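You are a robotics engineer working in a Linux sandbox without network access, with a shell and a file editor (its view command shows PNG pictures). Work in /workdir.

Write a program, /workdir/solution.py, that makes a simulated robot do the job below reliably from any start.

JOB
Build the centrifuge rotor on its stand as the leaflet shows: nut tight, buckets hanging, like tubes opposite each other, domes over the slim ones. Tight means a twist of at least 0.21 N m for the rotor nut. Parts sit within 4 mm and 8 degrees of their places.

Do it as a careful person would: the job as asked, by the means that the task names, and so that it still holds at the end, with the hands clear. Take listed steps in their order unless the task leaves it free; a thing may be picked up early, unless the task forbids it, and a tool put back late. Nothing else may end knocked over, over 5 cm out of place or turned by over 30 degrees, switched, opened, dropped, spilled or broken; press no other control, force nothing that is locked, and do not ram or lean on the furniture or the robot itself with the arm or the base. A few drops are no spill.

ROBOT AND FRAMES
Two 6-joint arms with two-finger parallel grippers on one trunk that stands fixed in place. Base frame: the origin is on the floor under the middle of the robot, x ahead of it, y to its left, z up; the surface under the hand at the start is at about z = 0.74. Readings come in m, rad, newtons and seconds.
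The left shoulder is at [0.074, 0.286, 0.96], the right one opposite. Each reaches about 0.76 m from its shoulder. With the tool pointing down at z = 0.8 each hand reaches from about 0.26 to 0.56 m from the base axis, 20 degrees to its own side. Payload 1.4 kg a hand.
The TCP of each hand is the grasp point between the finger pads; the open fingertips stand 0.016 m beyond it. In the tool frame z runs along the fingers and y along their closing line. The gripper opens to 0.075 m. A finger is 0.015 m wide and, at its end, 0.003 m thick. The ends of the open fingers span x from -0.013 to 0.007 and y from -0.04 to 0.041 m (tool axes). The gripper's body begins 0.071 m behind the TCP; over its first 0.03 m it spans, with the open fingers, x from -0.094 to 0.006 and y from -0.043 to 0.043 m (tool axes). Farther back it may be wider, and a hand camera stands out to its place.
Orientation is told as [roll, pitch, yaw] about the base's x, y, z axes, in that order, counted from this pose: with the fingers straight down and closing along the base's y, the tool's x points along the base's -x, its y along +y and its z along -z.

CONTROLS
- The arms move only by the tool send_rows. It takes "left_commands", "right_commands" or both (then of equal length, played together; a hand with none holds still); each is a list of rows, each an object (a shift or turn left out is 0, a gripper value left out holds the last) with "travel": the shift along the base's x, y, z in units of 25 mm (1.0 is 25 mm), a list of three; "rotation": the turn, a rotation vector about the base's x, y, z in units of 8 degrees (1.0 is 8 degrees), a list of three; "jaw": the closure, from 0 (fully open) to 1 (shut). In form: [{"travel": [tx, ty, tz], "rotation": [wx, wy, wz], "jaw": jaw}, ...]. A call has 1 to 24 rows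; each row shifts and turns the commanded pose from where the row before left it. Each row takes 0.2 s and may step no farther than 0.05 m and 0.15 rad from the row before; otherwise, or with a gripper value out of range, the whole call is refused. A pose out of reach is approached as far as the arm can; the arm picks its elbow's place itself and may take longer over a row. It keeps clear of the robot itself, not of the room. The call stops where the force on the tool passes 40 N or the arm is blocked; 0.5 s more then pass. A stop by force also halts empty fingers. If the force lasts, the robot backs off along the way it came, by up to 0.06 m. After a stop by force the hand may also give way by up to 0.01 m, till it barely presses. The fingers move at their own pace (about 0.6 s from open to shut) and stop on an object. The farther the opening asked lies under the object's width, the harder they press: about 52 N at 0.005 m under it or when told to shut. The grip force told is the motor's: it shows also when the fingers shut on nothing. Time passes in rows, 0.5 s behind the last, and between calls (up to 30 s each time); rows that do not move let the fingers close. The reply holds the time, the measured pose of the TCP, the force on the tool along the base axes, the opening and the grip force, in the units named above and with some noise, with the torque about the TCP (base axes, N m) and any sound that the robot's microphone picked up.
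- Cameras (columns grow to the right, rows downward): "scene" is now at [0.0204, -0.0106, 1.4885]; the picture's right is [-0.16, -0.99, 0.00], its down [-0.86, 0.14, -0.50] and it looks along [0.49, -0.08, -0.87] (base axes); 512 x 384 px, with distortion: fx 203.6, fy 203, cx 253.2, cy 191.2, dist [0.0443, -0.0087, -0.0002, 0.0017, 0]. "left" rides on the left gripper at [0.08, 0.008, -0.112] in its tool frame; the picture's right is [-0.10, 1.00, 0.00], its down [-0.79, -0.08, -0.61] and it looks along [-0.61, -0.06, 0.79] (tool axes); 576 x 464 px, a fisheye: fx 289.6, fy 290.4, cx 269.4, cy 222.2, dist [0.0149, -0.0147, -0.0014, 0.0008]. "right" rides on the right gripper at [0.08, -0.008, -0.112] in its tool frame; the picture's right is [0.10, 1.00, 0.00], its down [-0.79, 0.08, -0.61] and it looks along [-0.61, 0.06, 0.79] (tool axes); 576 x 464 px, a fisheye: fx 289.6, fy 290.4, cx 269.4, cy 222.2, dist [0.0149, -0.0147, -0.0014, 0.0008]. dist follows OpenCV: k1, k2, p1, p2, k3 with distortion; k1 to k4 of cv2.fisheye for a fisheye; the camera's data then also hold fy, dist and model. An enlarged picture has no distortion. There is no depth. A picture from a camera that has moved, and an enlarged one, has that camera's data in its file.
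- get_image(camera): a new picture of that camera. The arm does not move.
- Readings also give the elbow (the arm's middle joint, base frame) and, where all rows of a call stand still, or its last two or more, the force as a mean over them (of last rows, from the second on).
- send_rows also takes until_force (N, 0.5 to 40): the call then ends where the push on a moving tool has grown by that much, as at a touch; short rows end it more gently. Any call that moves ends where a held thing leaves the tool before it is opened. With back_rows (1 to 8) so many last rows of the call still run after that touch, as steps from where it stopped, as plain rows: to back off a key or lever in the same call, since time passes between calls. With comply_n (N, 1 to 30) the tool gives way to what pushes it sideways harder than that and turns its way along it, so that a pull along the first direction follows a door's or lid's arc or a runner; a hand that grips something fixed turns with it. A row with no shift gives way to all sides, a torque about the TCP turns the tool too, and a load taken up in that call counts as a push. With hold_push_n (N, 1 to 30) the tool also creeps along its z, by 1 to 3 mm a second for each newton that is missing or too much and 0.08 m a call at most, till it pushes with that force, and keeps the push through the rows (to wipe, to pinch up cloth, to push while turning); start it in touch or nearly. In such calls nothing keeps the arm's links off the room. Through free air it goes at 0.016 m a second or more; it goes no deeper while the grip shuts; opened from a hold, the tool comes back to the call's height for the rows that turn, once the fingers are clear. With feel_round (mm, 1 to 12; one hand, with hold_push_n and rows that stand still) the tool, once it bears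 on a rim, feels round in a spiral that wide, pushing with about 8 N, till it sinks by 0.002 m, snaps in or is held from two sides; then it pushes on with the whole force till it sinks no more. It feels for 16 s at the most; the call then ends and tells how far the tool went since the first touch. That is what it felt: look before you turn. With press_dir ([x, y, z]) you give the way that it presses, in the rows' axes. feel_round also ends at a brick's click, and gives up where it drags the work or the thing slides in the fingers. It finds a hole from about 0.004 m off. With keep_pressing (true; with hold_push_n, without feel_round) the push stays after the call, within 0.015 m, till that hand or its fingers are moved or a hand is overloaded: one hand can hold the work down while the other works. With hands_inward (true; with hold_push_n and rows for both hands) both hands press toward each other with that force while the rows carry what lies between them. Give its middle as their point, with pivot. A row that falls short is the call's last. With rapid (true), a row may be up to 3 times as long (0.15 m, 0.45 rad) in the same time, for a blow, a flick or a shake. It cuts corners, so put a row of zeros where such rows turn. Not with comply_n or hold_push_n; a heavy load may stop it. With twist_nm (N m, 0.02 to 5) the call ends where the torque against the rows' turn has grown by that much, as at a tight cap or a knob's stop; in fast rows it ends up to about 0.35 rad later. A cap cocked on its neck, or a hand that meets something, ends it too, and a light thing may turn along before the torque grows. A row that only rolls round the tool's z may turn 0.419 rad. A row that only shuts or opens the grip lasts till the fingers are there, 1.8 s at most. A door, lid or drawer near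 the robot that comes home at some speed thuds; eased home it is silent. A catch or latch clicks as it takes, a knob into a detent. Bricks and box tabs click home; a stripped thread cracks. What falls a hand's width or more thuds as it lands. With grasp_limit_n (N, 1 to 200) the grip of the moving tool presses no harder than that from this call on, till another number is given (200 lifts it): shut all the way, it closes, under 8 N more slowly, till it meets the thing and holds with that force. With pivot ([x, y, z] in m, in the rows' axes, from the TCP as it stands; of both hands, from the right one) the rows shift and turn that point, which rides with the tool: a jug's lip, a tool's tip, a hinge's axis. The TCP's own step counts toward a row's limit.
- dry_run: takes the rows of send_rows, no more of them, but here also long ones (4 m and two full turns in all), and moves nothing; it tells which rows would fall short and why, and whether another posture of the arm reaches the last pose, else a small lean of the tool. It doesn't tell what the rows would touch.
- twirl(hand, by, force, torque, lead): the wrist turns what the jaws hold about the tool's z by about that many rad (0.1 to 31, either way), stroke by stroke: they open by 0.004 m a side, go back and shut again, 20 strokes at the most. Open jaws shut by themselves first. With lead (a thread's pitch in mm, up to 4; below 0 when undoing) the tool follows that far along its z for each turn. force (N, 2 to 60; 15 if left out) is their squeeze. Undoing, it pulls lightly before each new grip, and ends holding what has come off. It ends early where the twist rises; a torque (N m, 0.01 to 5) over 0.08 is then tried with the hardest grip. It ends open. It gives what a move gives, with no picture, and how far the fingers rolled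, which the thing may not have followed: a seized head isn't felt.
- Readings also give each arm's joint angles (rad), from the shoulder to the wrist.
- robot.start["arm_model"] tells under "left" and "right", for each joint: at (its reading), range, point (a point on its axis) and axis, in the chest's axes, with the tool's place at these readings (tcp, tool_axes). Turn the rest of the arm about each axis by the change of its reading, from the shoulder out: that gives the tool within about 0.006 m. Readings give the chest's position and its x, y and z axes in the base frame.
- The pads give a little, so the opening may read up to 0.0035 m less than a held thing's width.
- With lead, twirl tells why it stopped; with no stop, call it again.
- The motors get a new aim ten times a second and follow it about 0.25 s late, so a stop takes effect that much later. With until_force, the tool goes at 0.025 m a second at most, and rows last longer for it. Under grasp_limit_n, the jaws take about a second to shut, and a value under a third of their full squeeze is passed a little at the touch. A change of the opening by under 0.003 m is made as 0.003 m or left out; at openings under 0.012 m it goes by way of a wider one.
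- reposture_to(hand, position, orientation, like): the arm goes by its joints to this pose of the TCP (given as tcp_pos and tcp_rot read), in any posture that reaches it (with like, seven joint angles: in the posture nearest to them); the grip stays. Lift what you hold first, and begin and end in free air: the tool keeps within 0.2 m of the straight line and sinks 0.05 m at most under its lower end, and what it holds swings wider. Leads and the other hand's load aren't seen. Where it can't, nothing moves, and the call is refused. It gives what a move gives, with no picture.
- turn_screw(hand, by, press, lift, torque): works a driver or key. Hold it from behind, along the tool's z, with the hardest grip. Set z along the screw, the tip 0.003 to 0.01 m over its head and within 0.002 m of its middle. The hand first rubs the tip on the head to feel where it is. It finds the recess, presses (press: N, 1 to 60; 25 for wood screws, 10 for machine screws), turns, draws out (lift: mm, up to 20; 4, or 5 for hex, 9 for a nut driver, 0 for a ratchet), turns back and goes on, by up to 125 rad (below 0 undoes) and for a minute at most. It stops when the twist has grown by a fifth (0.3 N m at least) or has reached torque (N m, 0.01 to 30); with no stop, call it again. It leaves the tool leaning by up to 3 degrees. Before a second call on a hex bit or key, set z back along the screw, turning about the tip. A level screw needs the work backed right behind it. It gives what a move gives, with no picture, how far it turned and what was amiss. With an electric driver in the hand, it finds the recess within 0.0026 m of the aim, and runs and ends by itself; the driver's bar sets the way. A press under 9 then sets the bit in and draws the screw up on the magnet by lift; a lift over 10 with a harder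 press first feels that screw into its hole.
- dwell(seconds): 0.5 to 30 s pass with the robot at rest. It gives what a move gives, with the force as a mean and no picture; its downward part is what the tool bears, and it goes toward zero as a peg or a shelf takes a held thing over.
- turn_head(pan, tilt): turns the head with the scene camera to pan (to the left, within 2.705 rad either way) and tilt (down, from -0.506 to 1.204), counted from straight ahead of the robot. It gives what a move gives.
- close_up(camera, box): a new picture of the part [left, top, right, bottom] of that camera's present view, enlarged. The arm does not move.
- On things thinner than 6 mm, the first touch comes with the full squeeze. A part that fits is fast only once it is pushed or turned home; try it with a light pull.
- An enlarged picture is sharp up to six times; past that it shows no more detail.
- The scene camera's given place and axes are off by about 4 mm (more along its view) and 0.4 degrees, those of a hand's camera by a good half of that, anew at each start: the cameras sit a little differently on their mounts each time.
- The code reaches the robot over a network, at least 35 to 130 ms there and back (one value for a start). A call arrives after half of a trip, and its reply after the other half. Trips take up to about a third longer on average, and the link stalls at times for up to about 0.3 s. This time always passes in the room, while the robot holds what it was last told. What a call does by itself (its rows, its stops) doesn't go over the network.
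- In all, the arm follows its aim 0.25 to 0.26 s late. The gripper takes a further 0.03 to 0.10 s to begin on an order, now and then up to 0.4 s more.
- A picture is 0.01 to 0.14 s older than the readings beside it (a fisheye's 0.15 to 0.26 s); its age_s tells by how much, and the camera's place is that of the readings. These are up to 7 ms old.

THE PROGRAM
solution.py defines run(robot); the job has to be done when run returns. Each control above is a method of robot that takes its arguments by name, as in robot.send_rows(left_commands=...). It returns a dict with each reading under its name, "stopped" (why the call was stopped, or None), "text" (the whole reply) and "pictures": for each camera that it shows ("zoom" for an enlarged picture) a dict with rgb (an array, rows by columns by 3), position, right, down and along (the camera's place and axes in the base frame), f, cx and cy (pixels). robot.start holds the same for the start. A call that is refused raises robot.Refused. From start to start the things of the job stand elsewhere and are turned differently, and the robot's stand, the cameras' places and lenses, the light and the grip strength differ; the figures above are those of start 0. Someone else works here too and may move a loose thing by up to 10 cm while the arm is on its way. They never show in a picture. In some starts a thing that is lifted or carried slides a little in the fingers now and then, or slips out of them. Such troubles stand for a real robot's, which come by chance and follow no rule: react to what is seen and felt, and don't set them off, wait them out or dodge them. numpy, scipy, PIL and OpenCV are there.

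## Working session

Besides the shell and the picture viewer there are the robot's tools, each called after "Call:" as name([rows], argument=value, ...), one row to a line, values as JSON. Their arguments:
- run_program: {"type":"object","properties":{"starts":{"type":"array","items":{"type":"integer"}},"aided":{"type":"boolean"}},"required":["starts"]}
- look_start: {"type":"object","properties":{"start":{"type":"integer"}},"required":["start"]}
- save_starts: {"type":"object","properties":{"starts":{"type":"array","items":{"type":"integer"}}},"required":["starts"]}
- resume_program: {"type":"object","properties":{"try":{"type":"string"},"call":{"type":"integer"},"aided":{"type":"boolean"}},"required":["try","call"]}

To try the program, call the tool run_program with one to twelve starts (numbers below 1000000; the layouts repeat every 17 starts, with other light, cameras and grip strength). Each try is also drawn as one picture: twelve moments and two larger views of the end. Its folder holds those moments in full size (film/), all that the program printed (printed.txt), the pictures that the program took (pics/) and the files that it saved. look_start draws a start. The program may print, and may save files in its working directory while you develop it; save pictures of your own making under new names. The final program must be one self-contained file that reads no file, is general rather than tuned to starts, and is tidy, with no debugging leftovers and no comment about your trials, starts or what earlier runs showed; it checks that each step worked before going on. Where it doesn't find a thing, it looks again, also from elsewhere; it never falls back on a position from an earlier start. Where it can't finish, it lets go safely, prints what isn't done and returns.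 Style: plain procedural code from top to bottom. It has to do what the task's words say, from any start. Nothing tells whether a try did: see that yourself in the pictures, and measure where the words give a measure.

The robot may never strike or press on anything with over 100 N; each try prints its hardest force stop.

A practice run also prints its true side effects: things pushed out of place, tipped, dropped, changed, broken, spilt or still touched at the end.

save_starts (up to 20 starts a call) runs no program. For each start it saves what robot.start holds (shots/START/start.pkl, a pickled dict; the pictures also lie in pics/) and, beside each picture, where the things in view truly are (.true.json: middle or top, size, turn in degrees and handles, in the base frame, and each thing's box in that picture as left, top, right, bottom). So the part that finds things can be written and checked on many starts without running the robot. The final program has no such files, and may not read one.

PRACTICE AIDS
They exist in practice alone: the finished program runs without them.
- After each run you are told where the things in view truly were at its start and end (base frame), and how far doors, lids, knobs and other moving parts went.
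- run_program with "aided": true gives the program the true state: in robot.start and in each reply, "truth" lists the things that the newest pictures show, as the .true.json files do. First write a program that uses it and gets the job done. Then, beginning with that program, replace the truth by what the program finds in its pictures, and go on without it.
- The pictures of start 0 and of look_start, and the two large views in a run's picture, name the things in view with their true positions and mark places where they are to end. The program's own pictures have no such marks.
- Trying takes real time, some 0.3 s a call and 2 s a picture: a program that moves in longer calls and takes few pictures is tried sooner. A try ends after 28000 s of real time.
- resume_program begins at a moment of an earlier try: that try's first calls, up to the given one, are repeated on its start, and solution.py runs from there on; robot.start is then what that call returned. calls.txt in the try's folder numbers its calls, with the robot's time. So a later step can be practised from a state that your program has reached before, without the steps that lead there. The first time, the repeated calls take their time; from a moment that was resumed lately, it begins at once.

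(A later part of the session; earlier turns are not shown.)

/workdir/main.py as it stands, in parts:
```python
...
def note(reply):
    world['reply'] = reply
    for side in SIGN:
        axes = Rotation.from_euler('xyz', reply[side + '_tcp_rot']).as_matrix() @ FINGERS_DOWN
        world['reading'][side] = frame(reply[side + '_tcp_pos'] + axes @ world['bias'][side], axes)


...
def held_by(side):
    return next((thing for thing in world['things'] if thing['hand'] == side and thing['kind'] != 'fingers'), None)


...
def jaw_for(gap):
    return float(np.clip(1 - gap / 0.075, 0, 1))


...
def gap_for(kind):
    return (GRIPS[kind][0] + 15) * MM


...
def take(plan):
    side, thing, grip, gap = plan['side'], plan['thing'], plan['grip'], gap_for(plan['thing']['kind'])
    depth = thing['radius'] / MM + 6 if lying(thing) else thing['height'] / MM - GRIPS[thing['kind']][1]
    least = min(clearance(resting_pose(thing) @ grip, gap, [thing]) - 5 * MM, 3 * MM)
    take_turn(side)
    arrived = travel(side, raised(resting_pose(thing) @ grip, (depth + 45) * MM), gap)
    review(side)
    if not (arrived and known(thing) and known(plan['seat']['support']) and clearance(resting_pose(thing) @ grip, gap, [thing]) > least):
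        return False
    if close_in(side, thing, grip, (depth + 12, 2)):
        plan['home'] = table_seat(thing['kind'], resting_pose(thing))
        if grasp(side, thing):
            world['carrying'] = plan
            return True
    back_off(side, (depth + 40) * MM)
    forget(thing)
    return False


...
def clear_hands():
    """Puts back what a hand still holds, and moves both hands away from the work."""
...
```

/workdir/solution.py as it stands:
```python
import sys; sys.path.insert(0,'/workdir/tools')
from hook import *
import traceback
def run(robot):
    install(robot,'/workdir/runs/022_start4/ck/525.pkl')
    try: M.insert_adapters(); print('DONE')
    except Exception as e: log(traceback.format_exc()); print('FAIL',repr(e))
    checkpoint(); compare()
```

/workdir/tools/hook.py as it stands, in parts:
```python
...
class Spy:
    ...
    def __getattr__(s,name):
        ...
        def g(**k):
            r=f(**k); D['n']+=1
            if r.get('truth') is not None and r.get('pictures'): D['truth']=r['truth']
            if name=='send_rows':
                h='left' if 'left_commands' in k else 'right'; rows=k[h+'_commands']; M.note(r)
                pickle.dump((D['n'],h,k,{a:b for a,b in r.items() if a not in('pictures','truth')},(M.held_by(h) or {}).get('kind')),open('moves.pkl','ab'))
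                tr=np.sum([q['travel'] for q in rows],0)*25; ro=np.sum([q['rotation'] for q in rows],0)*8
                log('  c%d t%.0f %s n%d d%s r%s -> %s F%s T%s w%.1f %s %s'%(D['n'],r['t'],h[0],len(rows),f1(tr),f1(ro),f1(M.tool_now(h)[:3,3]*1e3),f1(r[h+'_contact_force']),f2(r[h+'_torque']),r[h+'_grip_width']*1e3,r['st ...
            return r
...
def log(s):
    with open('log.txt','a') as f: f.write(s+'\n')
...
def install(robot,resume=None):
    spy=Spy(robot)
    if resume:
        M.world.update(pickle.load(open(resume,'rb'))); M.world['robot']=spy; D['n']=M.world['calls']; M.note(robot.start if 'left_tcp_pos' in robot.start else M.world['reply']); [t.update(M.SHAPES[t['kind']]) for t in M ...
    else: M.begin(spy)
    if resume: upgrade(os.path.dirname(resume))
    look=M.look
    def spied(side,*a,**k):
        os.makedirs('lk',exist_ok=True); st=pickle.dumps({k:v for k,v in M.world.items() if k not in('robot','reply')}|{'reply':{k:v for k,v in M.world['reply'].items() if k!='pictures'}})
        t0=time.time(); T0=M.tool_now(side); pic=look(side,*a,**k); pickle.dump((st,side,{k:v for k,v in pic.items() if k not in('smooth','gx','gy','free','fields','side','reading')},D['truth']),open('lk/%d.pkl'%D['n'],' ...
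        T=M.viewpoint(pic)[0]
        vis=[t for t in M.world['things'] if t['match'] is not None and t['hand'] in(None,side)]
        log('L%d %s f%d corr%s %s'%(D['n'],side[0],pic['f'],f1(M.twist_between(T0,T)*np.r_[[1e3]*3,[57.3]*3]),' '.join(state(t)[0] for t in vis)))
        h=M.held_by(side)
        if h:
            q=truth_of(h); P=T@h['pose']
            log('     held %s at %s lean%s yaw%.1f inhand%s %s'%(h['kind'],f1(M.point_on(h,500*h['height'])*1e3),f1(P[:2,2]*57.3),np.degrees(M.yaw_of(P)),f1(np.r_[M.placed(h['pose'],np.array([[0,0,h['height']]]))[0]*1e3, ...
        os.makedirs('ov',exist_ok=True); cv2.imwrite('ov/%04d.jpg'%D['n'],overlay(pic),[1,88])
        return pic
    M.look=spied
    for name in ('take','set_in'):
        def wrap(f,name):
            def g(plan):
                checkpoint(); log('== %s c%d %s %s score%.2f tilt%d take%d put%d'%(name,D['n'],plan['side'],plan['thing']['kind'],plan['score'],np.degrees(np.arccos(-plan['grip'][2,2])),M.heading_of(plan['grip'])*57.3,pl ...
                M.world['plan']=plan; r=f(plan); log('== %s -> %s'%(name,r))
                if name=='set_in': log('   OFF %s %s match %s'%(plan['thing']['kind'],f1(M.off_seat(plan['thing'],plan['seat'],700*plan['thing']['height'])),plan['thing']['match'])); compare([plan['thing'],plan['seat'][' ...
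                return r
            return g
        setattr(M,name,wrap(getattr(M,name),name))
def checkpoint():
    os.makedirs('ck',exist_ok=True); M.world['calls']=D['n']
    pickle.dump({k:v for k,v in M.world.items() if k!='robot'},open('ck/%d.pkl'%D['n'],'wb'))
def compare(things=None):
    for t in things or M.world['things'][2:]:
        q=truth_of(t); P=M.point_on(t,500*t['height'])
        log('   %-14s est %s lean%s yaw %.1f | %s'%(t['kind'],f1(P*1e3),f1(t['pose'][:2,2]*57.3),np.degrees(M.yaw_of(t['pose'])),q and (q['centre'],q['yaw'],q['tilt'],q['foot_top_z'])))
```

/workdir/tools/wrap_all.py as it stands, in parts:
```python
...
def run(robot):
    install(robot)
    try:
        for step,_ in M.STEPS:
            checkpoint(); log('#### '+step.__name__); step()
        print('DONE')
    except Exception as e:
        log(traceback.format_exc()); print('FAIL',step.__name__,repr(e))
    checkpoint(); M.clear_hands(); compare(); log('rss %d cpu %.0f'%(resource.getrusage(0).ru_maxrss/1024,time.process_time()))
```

```bash
cd /workdir; sed 's/  stops so far.*//' runs/025_start4/log.txt | cut -c1-200 | head -130
```

```text
  c526 t936 l n16 d[-127.1 344.7 -19.1] r[9.0 22.1 -22.7] -> [258.7 449.3 1021.6] F[-0.4 -1.2 -0.6] T[0.00 -0.02 -0.01] w75.0
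  c527 t939 r n10 d[55.2 165.8 20.3] r[-0.0 -6.2 0.1] -> [310.0 -280.3 1041.3] F[-0.7 0.0 -0.1] T[0.02 0.02 0.00] w75.0
L528 r f289 corr[-0.3 0.0 -0.2 -0.2 -0.2 0.1] fi1:90 st2:56 bl3:70 bl4:90 do7:63 do8:64 nu9:88 wi10:72 sl11:66 sl12:68 yo13:49 bu14:66 bu16:70 bu17:45 bu18:51
L529 r f757 corr[0.1 -0.2 -0.2 0.0 0.1 -0.0] st2:58 bl4:93 do7:87 do8:73 yo13:81 bu14:71 bu16:70
L530 r f289 corr[-0.4 0.0 0.4 -0.0 -0.1 0.0] fi1:91 st2:56 bl3:70 bl4:88 do7:65 do8:59 nu9:86 wi10:73 sl11:68 sl12:66 yo13:50 bu14:63 bu16:70 bu17:61 bu18:47 ye19:82
  c531 t945 r n13 d[68.6 93.9 -130.9] r[-4.5 -9.2 -47.4] -> [378.4 -185.3 907.9] F[-0.9 -0.8 0.1] T[0.03 -0.01 0.01] w75.0
L532 r f695 corr[0.8 -1.0 -0.5 -0.2 0.0 0.0] do7:75 do8:76 yo13:86 bu14:94 ye19:97
== take c532 right yellow adapter score0.40 tilt89 take-180 put-180 LYING seat [442.1 -320.9 761.2] axis [-0.9 0.5 0.0]
  c533 t950 r n10 d[14.4 -54.7 -29.2] r[19.9 10.9 -26.5] -> [395.9 -240.4 882.3] F[-0.3 -0.3 0.7] T[0.02 0.00 -0.01] w58.0
L534 r f289 corr[0.4 -0.4 -0.2 -0.3 -0.1 0.2] bl4:92 ye5:90 do7:74 do8:71 wi10:80 yo13:68 bu14:68 bu17:60 ye20:80
  c535 t953 r n7 d[0.1 -1.9 -72.6] r[1.0 0.2 0.1] -> [396.5 -241.1 808.5] F[-0.3 1.2 0.5] T[-0.04 0.02 0.00] w58.0
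L536 r f467 corr[0.5 -0.7 0.5 -0.2 -0.1 -0.0] do7:100 do8:83 bu14:80 ye20:93
  c537 t955 r n5 d[0.0 -1.1 -36.9] r[-0.0 -0.1 0.4] -> [398.6 -242.9 772.0] F[0.3 0.5 0.3] T[0.01 0.00 0.00] w58.0
L538 r f362 corr[0.6 -0.6 0.5 -0.2 -0.1 0.1] do7:70 do8:79 bu14:85 ye20:92
  c539 t957 r n4 d[-2.1 0.6 -2.3] r[-0.2 0.2 0.0] -> [395.2 -243.3 768.4] F[0.3 -0.6 0.0] T[-0.01 0.01 -0.02] w58.0
  c540 t958 r n4 d[2.0 0.3 1.6] r[-0.4 -0.4 0.1] -> [396.3 -242.7 769.4] F[-0.7 -0.5 1.4] T[0.03 -0.01 0.02] w58.0
  c541 t960 r n4 d[0.8 -0.3 0.6] r[-0.1 -0.4 0.1] -> [397.6 -242.9 768.6] F[-0.3 -0.1 0.2] T[0.00 0.01 0.01] w58.0
  c542 t961 r n4 d[-0.5 -0.1 1.5] r[-0.1 0.1 -0.0] -> [395.5 -243.5 768.6] F[-0.6 -0.9 0.2] T[0.02 0.00 0.02] w58.0
  c543 t963 r n1 d[0.0 0.0 0.0] r[0.0 0.0 0.0] -> [395.0 -243.6 769.0] F[-2.0 0.1 -0.9] T[-0.01 -0.04 0.01] w42.0
== take -> True
== set_in c543 right yellow adapter score0.40 tilt89 take-180 put-180 seat [442.0 -320.9 761.4] axis [-0.9 0.5 0.0]
  c544 t965 r n8 d[0.9 -0.2 141.5] r[-0.0 0.0 0.0] -> [394.7 -243.5 908.4] F[-0.7 0.1 -1.8] T[0.01 -0.02 0.01] w42.0
  c545 t968 r n11 d[16.1 -62.8 -61.1] r[1.3 0.0 44.1] -> [413.8 -306.1 848.9] F[-0.5 0.6 -0.6] T[-0.05 0.00 -0.02] w42.0
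  c546 t969 r n4 d[-2.1 0.5 -9.7] r[-0.1 0.6 -0.1] -> [412.3 -305.2 841.3] F[0.2 -0.3 -0.2] T[0.01 0.03 0.01] w42.0
L547 r f439 corr[0.8 0.2 -0.8 0.0 -0.1 -0.1] do7:83 do8:86 ye20:91
     held yellow adapter at [399.3 -297.5 833.4] lean[-49.8 28.4] yaw149.3 inhand[63.0 -0.1 6.8 -89.7 0.3] ([0.395, -0.294, 0.834], -121.0, 90)
  c548 t972 r n6 d[1.3 0.2 -59.9] r[-0.4 0.3 -0.3] -> [415.4 -304.8 780.7] F[-0.8 0.5 -1.5] T[0.00 -0.03 0.01] w42.0
L549 r f477 corr[0.2 -0.6 0.0 -0.2 -0.1 0.0] do7:100 do8:100 ye20:95
     held yellow adapter at [401.8 -297.9 773.6] lean[-49.7 28.6] yaw149.7 inhand[63.0 -0.1 6.8 -89.6 0.3] ([0.398, -0.295, 0.774], -121.0, 90)
  c550 t974 r n5 d[-1.0 0.7 -8.2] r[-0.1 -0.3 -0.1] -> [415.5 -304.8 773.0] F[0.0 0.3 -0.9] T[0.03 0.01 0.02] w42.0
  c551 t975 r n4 d[-0.9 0.1 -4.3] r[-0.2 -0.2 -0.0] -> [414.2 -304.7 768.8] F[1.0 -0.2 -1.0] T[0.01 0.01 0.02] w42.0
L552 r f468 corr[-0.3 -0.2 0.3 -0.1 -0.1 -0.0] do7:100 ye20:93
     held yellow adapter at [400.1 -297.5 761.9] lean[-49.6 28.6] yaw149.4 inhand[63.1 -0.1 6.7 -89.6 0.3] ([0.396, -0.295, 0.762], -121.0, 90)
  c553 t977 r n1 d[0.0 0.0 0.0] r[0.0 0.0 0.0] -> [414.2 -304.7 768.6] F[0.7 -1.7 0.4] T[0.03 0.02 0.02] w58.0
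  c554 t979 r n5 d[0.2 -0.0 40.0] r[0.0 0.0 0.0] -> [412.2 -305.4 803.3] F[-0.9 -0.4 0.3] T[0.00 -0.02 -0.02] w58.0
L555 r f450 corr[1.1 1.3 -0.3 -0.1 -0.2 0.2] do7:96 do8:95 ye20:94
  c556 t981 r n5 d[0.2 -0.0 30.0] r[0.0 0.0 0.0] -> [412.5 -303.7 835.1] F[-0.3 0.0 -0.7] T[-0.03 -0.02 -0.05] w58.0
L557 r f541 corr[0.1 -0.3 -0.3 -0.1 -0.1 0.1] do7:89 do8:95 ye20:92
== set_in -> False
   OFF yellow adapter [5.0 -0.1 0.2] match 0.928
   yellow adapter est [399.0 -300.7 761.4] lean[-49.7 28.5] yaw 149.6 | ([0.393, -0.299, 0.761], -121.0, 90, [0.734, 0.788])
   stand          est [474.9 -90.6 804.1] lean[0.0 -0.0] yaw 63.8 | ([0.474, -0.09, 0.804], -118.0, 0, [0.74, 0.869])
  c558 t984 r n8 d[-53.8 27.8 6.2] r[-10.1 -20.5 8.7] -> [359.6 -276.0 843.5] F[0.0 -0.6 -0.1] T[0.03 0.02 0.04] w75.0
L559 r f660 corr[-0.3 -0.3 0.1 -0.1 -0.0 -0.0] fi1:95 do7:77 do8:92 ye20:91
== take c559 right yellow adapter score1.00 tilt65 take-180 put-180 LYING seat [440.0 -297.1 740.0] axis [0.0 0.0 1.0]
  c560 t988 r n6 d[-0.5 -1.5 -0.6] r[-0.6 -1.6 -8.6] -> [358.4 -278.2 843.3] F[0.4 -0.6 1.0] T[0.03 -0.01 0.02] w57.1
L561 r f289 corr[0.3 -0.5 0.4 -0.1 -0.1 -0.0] st2:58 bl4:69 ye5:58 do7:79 do8:70 nu9:58 sl12:89 yo13:55 bu14:75 bu17:58 ye21:93
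  c562 t991 r n5 d[1.5 0.1 -34.8] r[-0.1 0.3 -0.0] -> [361.2 -278.2 811.8] F[-0.3 0.2 0.4] T[0.02 0.02 0.04] w57.1
L563 r f583 corr[-0.1 -0.3 -0.3 -0.1 -0.1 0.1] do7:86 do8:81 ye21:85
  c564 t993 r n5 d[-0.9 0.1 -39.8] r[-0.2 0.6 0.0] -> [360.8 -278.5 772.8] F[0.8 -0.6 0.0] T[0.01 0.01 0.06] w57.1
L565 r f547 corr[-0.0 0.1 0.1 -0.1 -0.1 -0.0] do7:82 do8:75 ye21:96
  c566 t995 r n4 d[-0.1 -0.2 -3.5] r[-0.1 0.2 0.1] -> [358.6 -278.8 768.2] F[-0.2 -0.8 1.2] T[0.03 0.00 0.03] w57.1
  c567 t996 r n4 d[2.1 0.1 1.1] r[-0.0 -0.5 0.1] -> [360.2 -279.1 768.7] F[-0.7 0.0 -0.1] T[-0.01 -0.03 0.01] w57.1
  c568 t998 r n1 d[0.0 0.0 0.0] r[0.0 0.0 0.0] -> [361.8 -278.9 768.8] F[0.4 0.4 0.1] T[0.03 0.05 0.03] w41.2
== take -> True
== set_in c568 right yellow adapter score1.00 tilt65 take-180 put-180 seat [440.9 -296.3 739.9] axis [0.0 0.0 1.0]
  c569 t1000 r n6 d[0.6 -0.2 77.3] r[-0.0 0.0 -0.0] -> [357.5 -280.1 839.9] F[0.7 0.1 -1.7] T[0.06 0.01 -0.02] w41.2
  c570 t1001 r n4 d[4.4 1.1 6.3] r[0.1 -1.2 -0.2] -> [360.5 -278.9 846.3] F[0.0 -0.4 -1.6] T[0.05 0.06 0.02] w41.2
  c571 t1006 r n24 d[77.9 -23.0 10.0] r[88.0 34.5 -60.3] -> [444.6 -302.1 861.4] F[0.4 0.1 -0.8] T[-0.03 0.01 0.00] w41.2
  c572 t1008 r n3 d[0.0 0.0 0.0] r[0.0 0.0 0.0] -> [444.5 -302.0 861.2] F[-1.0 -0.1 -0.2] T[-0.02 -0.06 0.00] w41.2
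  c573 t1009 r n4 d[-4.8 -1.2 -10.2] r[2.7 -0.5 0.2] -> [438.7 -303.1 850.7] F[-0.4 -0.2 -0.1] T[-0.05 0.00 -0.01] w41.2
L574 r f538 corr[-0.9 -1.0 -1.8 -0.4 0.1 -0.0] st2:86 do8:97 bu14:84 ye21:91
     held yellow adapter at [439.0 -296.9 805.5] lean[0.4 0.6] yaw74.9 inhand[6.8 -0.4 5.6 -66.6 0.0] ([0.435, -0.293, 0.804], 149.0, 1)
  c575 t1011 r n4 d[2.0 0.8 -6.2] r[0.6 -0.4 -0.0] -> [437.5 -302.6 842.1] F[-1.4 0.2 -0.2] T[0.00 0.01 0.01] w41.2
  c576 t1012 r n4 d[2.3 -0.7 0.6] r[-0.4 -0.4 -0.1] -> [439.7 -303.3 842.0] F[-0.4 0.8 -1.5] T[0.00 0.01 0.02] w41.2
L577 r f560 corr[1.1 -1.4 -0.2 -0.2 -0.0 -0.1] st2:72 bu14:86 ye21:92
     held yellow adapter at [442.6 -297.0 798.5] lean[-0.1 0.1] yaw75.0 inhand[6.8 -0.4 5.6 -66.6 0.0] ([0.438, -0.293, 0.798], 149.0, 0)
  c578 t1015 r n4 d[-1.3 1.5 -2.0] r[0.1 0.1 -0.0] -> [440.8 -303.7 840.7] F[-0.1 -0.5 -0.9] T[-0.02 0.01 0.01] w41.2
  c579 t1016 r n4 d[-1.3 0.5 -0.9] r[0.1 0.5 -0.2] -> [438.8 -302.4 838.3] F[-0.6 0.0 0.7] T[-0.01 -0.01 0.01] w41.2
  c580 t1017 r n4 d[0.6 -0.8 1.5] r[-0.3 -0.0 0.3] -> [438.7 -302.3 838.5] F[-0.2 -0.3 -0.9] T[-0.04 -0.01 0.01] w41.2
  c581 t1019 r n4 d[0.7 -0.9 1.4] r[-0.3 -0.3 0.4] -> [439.9 -303.1 840.4] F[0.0 0.3 -1.6] T[0.01 0.02 0.00] w41.2
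L582 r f564 corr[0.9 -0.9 0.1 -0.3 -0.0 -0.0] st2:82 bu14:77 ye21:93
     held yellow adapter at [442.5 -296.3 797.1] lean[0.0 0.1] yaw74.9 inhand[6.8 -0.4 5.6 -66.6 0.0] ([0.438, -0.293, 0.797], 148.0, 0)
  c583 t1021 r n4 d[-1.7 0.7 -0.6] r[0.1 -0.0 0.1] -> [439.8 -303.2 840.0] F[0.1 -0.3 -0.9] T[0.01 0.01 0.03] w41.2
L584 r f565 corr[0.7 -0.6 0.3 -0.3 -0.0 -0.1] st2:82 bu14:81 ye21:92
     held yellow adapter at [442.1 -296.1 797.0] lean[0.1 0.1] yaw74.9 inhand[6.8 -0.4 5.6 -66.6 0.1] ([0.437, -0.293, 0.796], 148.0, 0)
  c585 t1023 r n5 d[-1.5 0.5 -8.0] r[0.1 -0.1 0.0] -> [437.5 -302.5 834.1] F[0.6 0.9 -0.7] T[0.00 -0.01 -0.02] w41.2
  c586 t1024 r n4 d[-0.0 -0.0 -3.3] r[-0.0 -0.0 0.0] -> [437.6 -302.4 830.9] F[-0.3 0.2 0.4] T[-0.02 0.03 0.01] w41.2
L587 r f587 corr[0.4 -0.3 0.4 -0.2 -0.1 -0.1] bu14:85 ye21:94
     held yellow adapter at [439.7 -295.0 788.0] lean[-0.1 -0.1] yaw75.2 inhand[6.9 -0.4 5.6 -66.6 0.0] ([0.435, -0.292, 0.788], 149.0, 0)
  c588 t1026 r n1 d[0.0 0.0 0.0] r[0.0 0.0 0.0] -> [437.8 -302.4 831.2] F[0.1 -0.4 -1.0] T[-0.02 0.04 0.02] w58.0
  c589 t1028 r n5 d[0.3 0.1 40.0] r[0.0 0.0 -0.0] -> [437.4 -301.4 869.2] F[0.7 0.0 0.2] T[-0.02 0.05 0.01] w58.0
L590 r f648 corr[0.8 -1.0 -0.1 -0.2 -0.1 0.0] st2:94 bu14:87 ye21:89
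== set_in -> True
   OFF yellow adapter [1.5 0.0 0.0] match 0.8938053097345132
   yellow adapter est [440.2 -294.8 787.6] lean[-0.0 0.0] yaw 75.0 | ([0.435, -0.292, 0.787], 149.0, 0, [0.74, 0.835])
   stand          est [475.6 -89.6 804.3] lean[0.0 -0.0] yaw 63.9 | ([0.474, -0.09, 0.804], -118.0, 0, [0.74, 0.869])
== take c590 right yellow adapter score1.39 tilt23 take0 put35 seat [407.7 -56.5 774.5] axis [0.0 0.0 1.0]
  c591 t1030 r n4 d[0.1 0.0 15.3] r[0.0 0.0 -0.0] -> [437.9 -302.2 886.1] F[-0.7 -0.6 -0.1] T[-0.03 -0.02 0.00] w58.0
  c592 t1036 r n24 d[-2.2 3.0 9.9] r[-72.0 -53.8 72.3] -> [436.8 -294.7 897.3] F[1.3 0.1 1.0] T[0.05 0.01 -0.02] w58.0
  c593 t1038 r n7 d[-0.0 0.7 2.3] r[-8.8 -6.5 8.8] -> [436.4 -293.8 899.2] F[1.1 0.6 -0.3] T[0.01 0.00 0.00] w58.0
L594 r f289 corr[-0.2 -1.2 1.4 0.0 -0.1 -0.1] st2:63 bl3:67 bl4:90 ye5:85 nu9:74 wi10:81 sl11:78 sl12:83 yo13:63 bu14:69 wi15:81 bu16:66 bu17:69 bu18:60 ye21:89
  c595 t1040 r n5 d[-0.1 1.2 -36.5] r[-0.7 -0.9 0.6] -> [437.4 -295.1 869.3] F[-0.2 0.6 0.0] T[-0.03 0.05 0.02] w58.0
L596 r f507 corr[-0.2 -1.1 -0.8 -0.1 -0.1 0.0] wi10:91 yo13:80 wi15:96 bu17:72 ye21:94
  c597 t1042 r n5 d[-1.4 2.8 -28.0] r[0.2 0.9 -0.1] -> [435.6 -292.6 840.5] F[-0.7 -0.9 1.3] T[0.02 -0.01 -0.01] w58.0
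L598 r f484 corr[-0.1 -0.6 -0.8 -0.1 -0.1 0.1] wi10:92 sl12:71 bu17:55 ye21:89
  c599 t1044 r n4 d[0.3 -0.3 -1.5] r[0.2 -0.3 -0.4] -> [436.1 -291.9 837.2] F[0.9 0.0 0.5] T[-0.03 0.03 0.05] w58.0
  c600 t1046 r n4 d[-0.3 -1.6 0.9] r[0.0 -0.1 -0.0] -> [435.2 -292.8 836.6] F[-0.7 -0.3 0.0] T[-0.01 0.00 -0.06] w58.0
  c601 t1047 r n4 d[0.6 -0.7 1.5] r[0.0 -0.2 0.1] -> [435.3 -293.5 836.7] F[0.9 -0.6 0.0] T[-0.04 0.01 -0.01] w58.0
  c602 t1048 r n4 d[0.5 0.0 1.4] r[0.0 -0.2 0.1] -> [436.1 -293.3 837.3] F[0.6 0.3 -0.6] T[0.00 0.00 0.01] w58.0
  c603 t1050 r n1 d[0.0 0.0 0.0] r[0.0 0.0 0.0] -> [435.7 -293.0 838.2] F[1.5 -0.1 0.7] T[0.00 0.07 -0.03] w42.3
== take -> True
== set_in c603 right yellow adapter score1.39 tilt23 take0 put35 seat [407.5 -55.7 774.6] axis [0.0 0.0 1.0]
  c604 t1052 r n4 d[0.1 -0.0 21.3] r[-0.0 0.0 0.0] -> [431.5 -293.0 854.5] F[0.0 0.9 -1.0] T[0.00 0.00 0.01] w42.3
  c605 t1055 r n14 d[-19.7 235.1 127.2] r[0.6 -0.9 34.3] -> [405.7 -61.7 986.1] F[1.8 -0.1 0.3] T[-0.05 0.01 -0.03] w42.3
  c606 t1056 r n4 d[-2.2 4.4 -9.9] r[-0.1 0.4 0.4] -> [404.4 -56.9 975.9] F[-0.1 -0.4 -0.6] T[-0.01 0.01 0.01] w42.3
L607 r f434 corr[-0.1 -0.7 -1.2 -0.0 -0.1 0.1] st2:53 bl3:80 bl4:87 ye5:92 nu9:90 yo13:72 bu14:78 bu16:77 bu17:65 bu18:56 ye21:91
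     held yellow adapter at [409.1 -55.0 924.6] lean[-0.1 -0.0] yaw109.7 inhand[-3.7 -0.5 4.7 24.2 0.1] ([0.41, -0.052, 0.925], -177.0, 0)
  c608 t1059 r n4 d[-2.0 -2.0 -11.4] r[-0.0 0.1 -0.4] -> [402.0 -59.1 959.1] F[2.5 2.3 -0.2] T[-0.06 -0.01 0.00] w42.3
  c609 t1060 r n4 d[0.5 -0.7 4.1] r[0.3 -0.4 -0.4] -> [402.2 -59.2 960.8] F[0.3 0.9 -1.0] T[-0.02 0.00 0.03] w42.3
  c610 t1061 r n4 d[0.3 -0.6 2.4] r[0.1 -0.4 0.0] -> [403.0 -59.3 964.4] F[0.4 -0.2 -1.8] T[0.03 0.00 0.03] w42.3
  c611 t1063 r n4 d[-0.5 -0.4 -1.2] r[-0.3 0.2 0.3] -> [402.9 -59.2 964.2] F[1.0 0.5 -0.7] T[0.03 0.06 0.03] w42.3
L612 r f453 corr[-0.4 -0.1 -0.9 -0.0 -0.0 0.0] st2:50 bl3:76 bl4:85 ye5:95 nu9:87 yo13:70 bu14:82 bu16:80 bu17:68 bu18:58 ye21:88
     held yellow adapter at [407.3 -56.5 913.3] lean[-0.2 -0.2] yaw109.3 inhand[-3.7 -0.5 4.6 24.2 0.1] ([0.408, -0.054, 0.914], -177.0, 0)
  c613 t1065 r n4 d[0.3 -0.5 -8.0] r[-0.2 0.3 -0.0] -> [402.3 -60.2 958.8] F[-1.3 -0.6 -1.6] T[0.00 0.02 0.02] w42.3
  c614 t1066 r n4 d[0.4 0.3 -8.0] r[-0.1 0.0 0.1] -> [402.2 -60.0 951.9] F[0.6 -0.3 -0.8] T[0.02 0.00 0.03] w42.3
  c615 t1068 r n4 d[-0.1 0.0 -8.0] r[0.0 -0.0 -0.0] -> [402.2 -59.8 944.7] F[-0.7 0.4 -0.4] T[0.01 0.03 -0.01] w42.3
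  c616 t1070 r n6 d[-0.2 0.2 -24.0] r[0.0 -0.0 -0.0] -> [402.2 -59.3 921.1] F[0.4 0.6 -1.4] T[0.00 0.01 0.00] w42.3
  c617 t1072 r n6 d[-0.1 0.2 -24.0] r[0.0 -0.0 -0.0] -> [402.5 -59.5 897.1] F[0.7 -0.1 -0.7] T[0.02 0.03 0.01] w42.3
  c618 t1073 r n5 d[-0.1 0.1 -13.0] r[0.0 -0.0 -0.0] -> [402.5 -59.5 883.9] F[0.5 -0.1 -0.1] T[0.01 0.01 0.01] w42.3
  c619 t1075 r n4 d[-0.0 0.1 -7.8] r[0.0 -0.0 -0.0] -> [402.3 -59.4 875.2] F[0.9 -0.5 -0.7] T[-0.01 -0.01 0.00] w42.3
L620 r f518 corr[-0.4 -0.5 0.2 -0.1 -0.1 0.1] st2:75 bl3:84 nu9:91 yo13:72 bu14:84 bu16:87 bu17:55 bu18:65 ye21:88
     held yellow adapter at [406.7 -57.2 825.4] lean[-0.4 -0.0] yaw109.3 inhand[-3.6 -0.4 4.5 24.1 0.2] ([0.407, -0.054, 0.826], -177.0, 0)
  c621 t1076 r n1 d[0.0 0.0 0.0] r[0.0 0.0 0.0] -> [402.3 -59.4 875.6] F[0.5 -0.3 0.1] T[-0.06 0.00 0.02] w58.2
  c622 t1078 r n5 d[0.2 -0.3 40.0] r[-0.0 0.0 0.0] -> [405.4 -57.6 911.6] F[-0.7 0.4 -0.1] T[-0.01 0.03 -0.01] w58.2
L623 r f520 corr[-0.3 0.0 -0.5 -0.0 -0.1 0.0] st2:57 bl3:87 nu9:83 yo13:72 bu14:82 bu16:87 bu17:66 bu18:60 ye21:93
== set_in -> True
   OFF yellow adapter [0.7 0.4 0.3] match 0.9333333333333333
   yellow adapter est [406.8 -57.0 822.3] lean[-0.2 0.3] yaw 109.3 | ([0.408, -0.054, 0.822], -177.0, 0, [0.775, 0.87])
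   bucket         est [407.3 -57.1 813.1] lean[0.2 0.3] yaw -26.2 | ([0.408, -0.055, 0.814], 152.0, 0, [0.77, 0.858])
```

```bash
cd /workdir; cat > tools/wrap_drop.py <<'EOF'
import sys; sys.path.insert(0,'/workdir/tools')
from hook import *
import resource,traceback
CHANCE={'yoke':.15,'nut':.3,'bucket':.2,'adapter':.3,'tube':.35,'dome':.5}
def run(robot):
    install(robot)
    rng=np.random.default_rng(int(abs(robot.start['left_tcp_pos'][0])*1e4)+1)
    travel,command=M.travel,M.command; S=dict(arm=False,done=set())
    def my_travel(side,goal,gap=None):
        h=M.held_by(side); p=M.world['carrying']; key=p and id(p['seat'])
        if h and p['seat']['offset'][2]!=0 or h and h['kind'] in('yoke','nut'):
            if key not in S['done'] and p['seat']['support']['kind']!='stand' or key not in S['done'] and h['kind']=='yoke':
                S['done'].add(key); S.setdefault('keep',[]).append(p['seat']); S['arm']=rng.random()<CHANCE[h['kind'].split()[-1]]
        r=travel(side,goal,gap); S['arm']=False; return r
    def my_command(side,steps,jaw=None,**o):
        if S['arm'] and np.linalg.norm(np.sum(steps,0)[:2])>.03:
            S['arm']=False; k=int(rng.integers(0,max(1,int((len(steps)-3)*.6)))); h=M.held_by(side)
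            rows=[dict(travel=(s[:3]/.025).tolist(),rotation=(s[3:]/(8*M.DEG)).tolist()) for s in steps][:24]
            rows[k]['jaw']=M.jaw_for(M.gap_for(h['kind'])); log('== DROP %s row %d of %d'%(h['kind'],k,len(steps)))
            M.note(M.world['robot'].send_rows(**{side+'_commands':rows})); return M.world['reply']['stopped']
        return command(side,steps,jaw,**o)
    M.travel,M.command=my_travel,my_command
    M.screw_down=lambda nut:None
    for step,_ in M.STEPS:
        checkpoint(); log('#### '+step.__name__)
        try: step()
        except Exception as e:
            log(traceback.format_exc()); print('FAIL',step.__name__,repr(e))
            if step in (M.survey,M.mount_yoke): break
    checkpoint(); M.clear_hands(); compare(); log('rss %d cpu %.0f'%(resource.getrusage(0).ru_maxrss/1024,time.process_time()))
EOF
cp tools/wrap_drop.py solution.py
```

```text
(no output)
```

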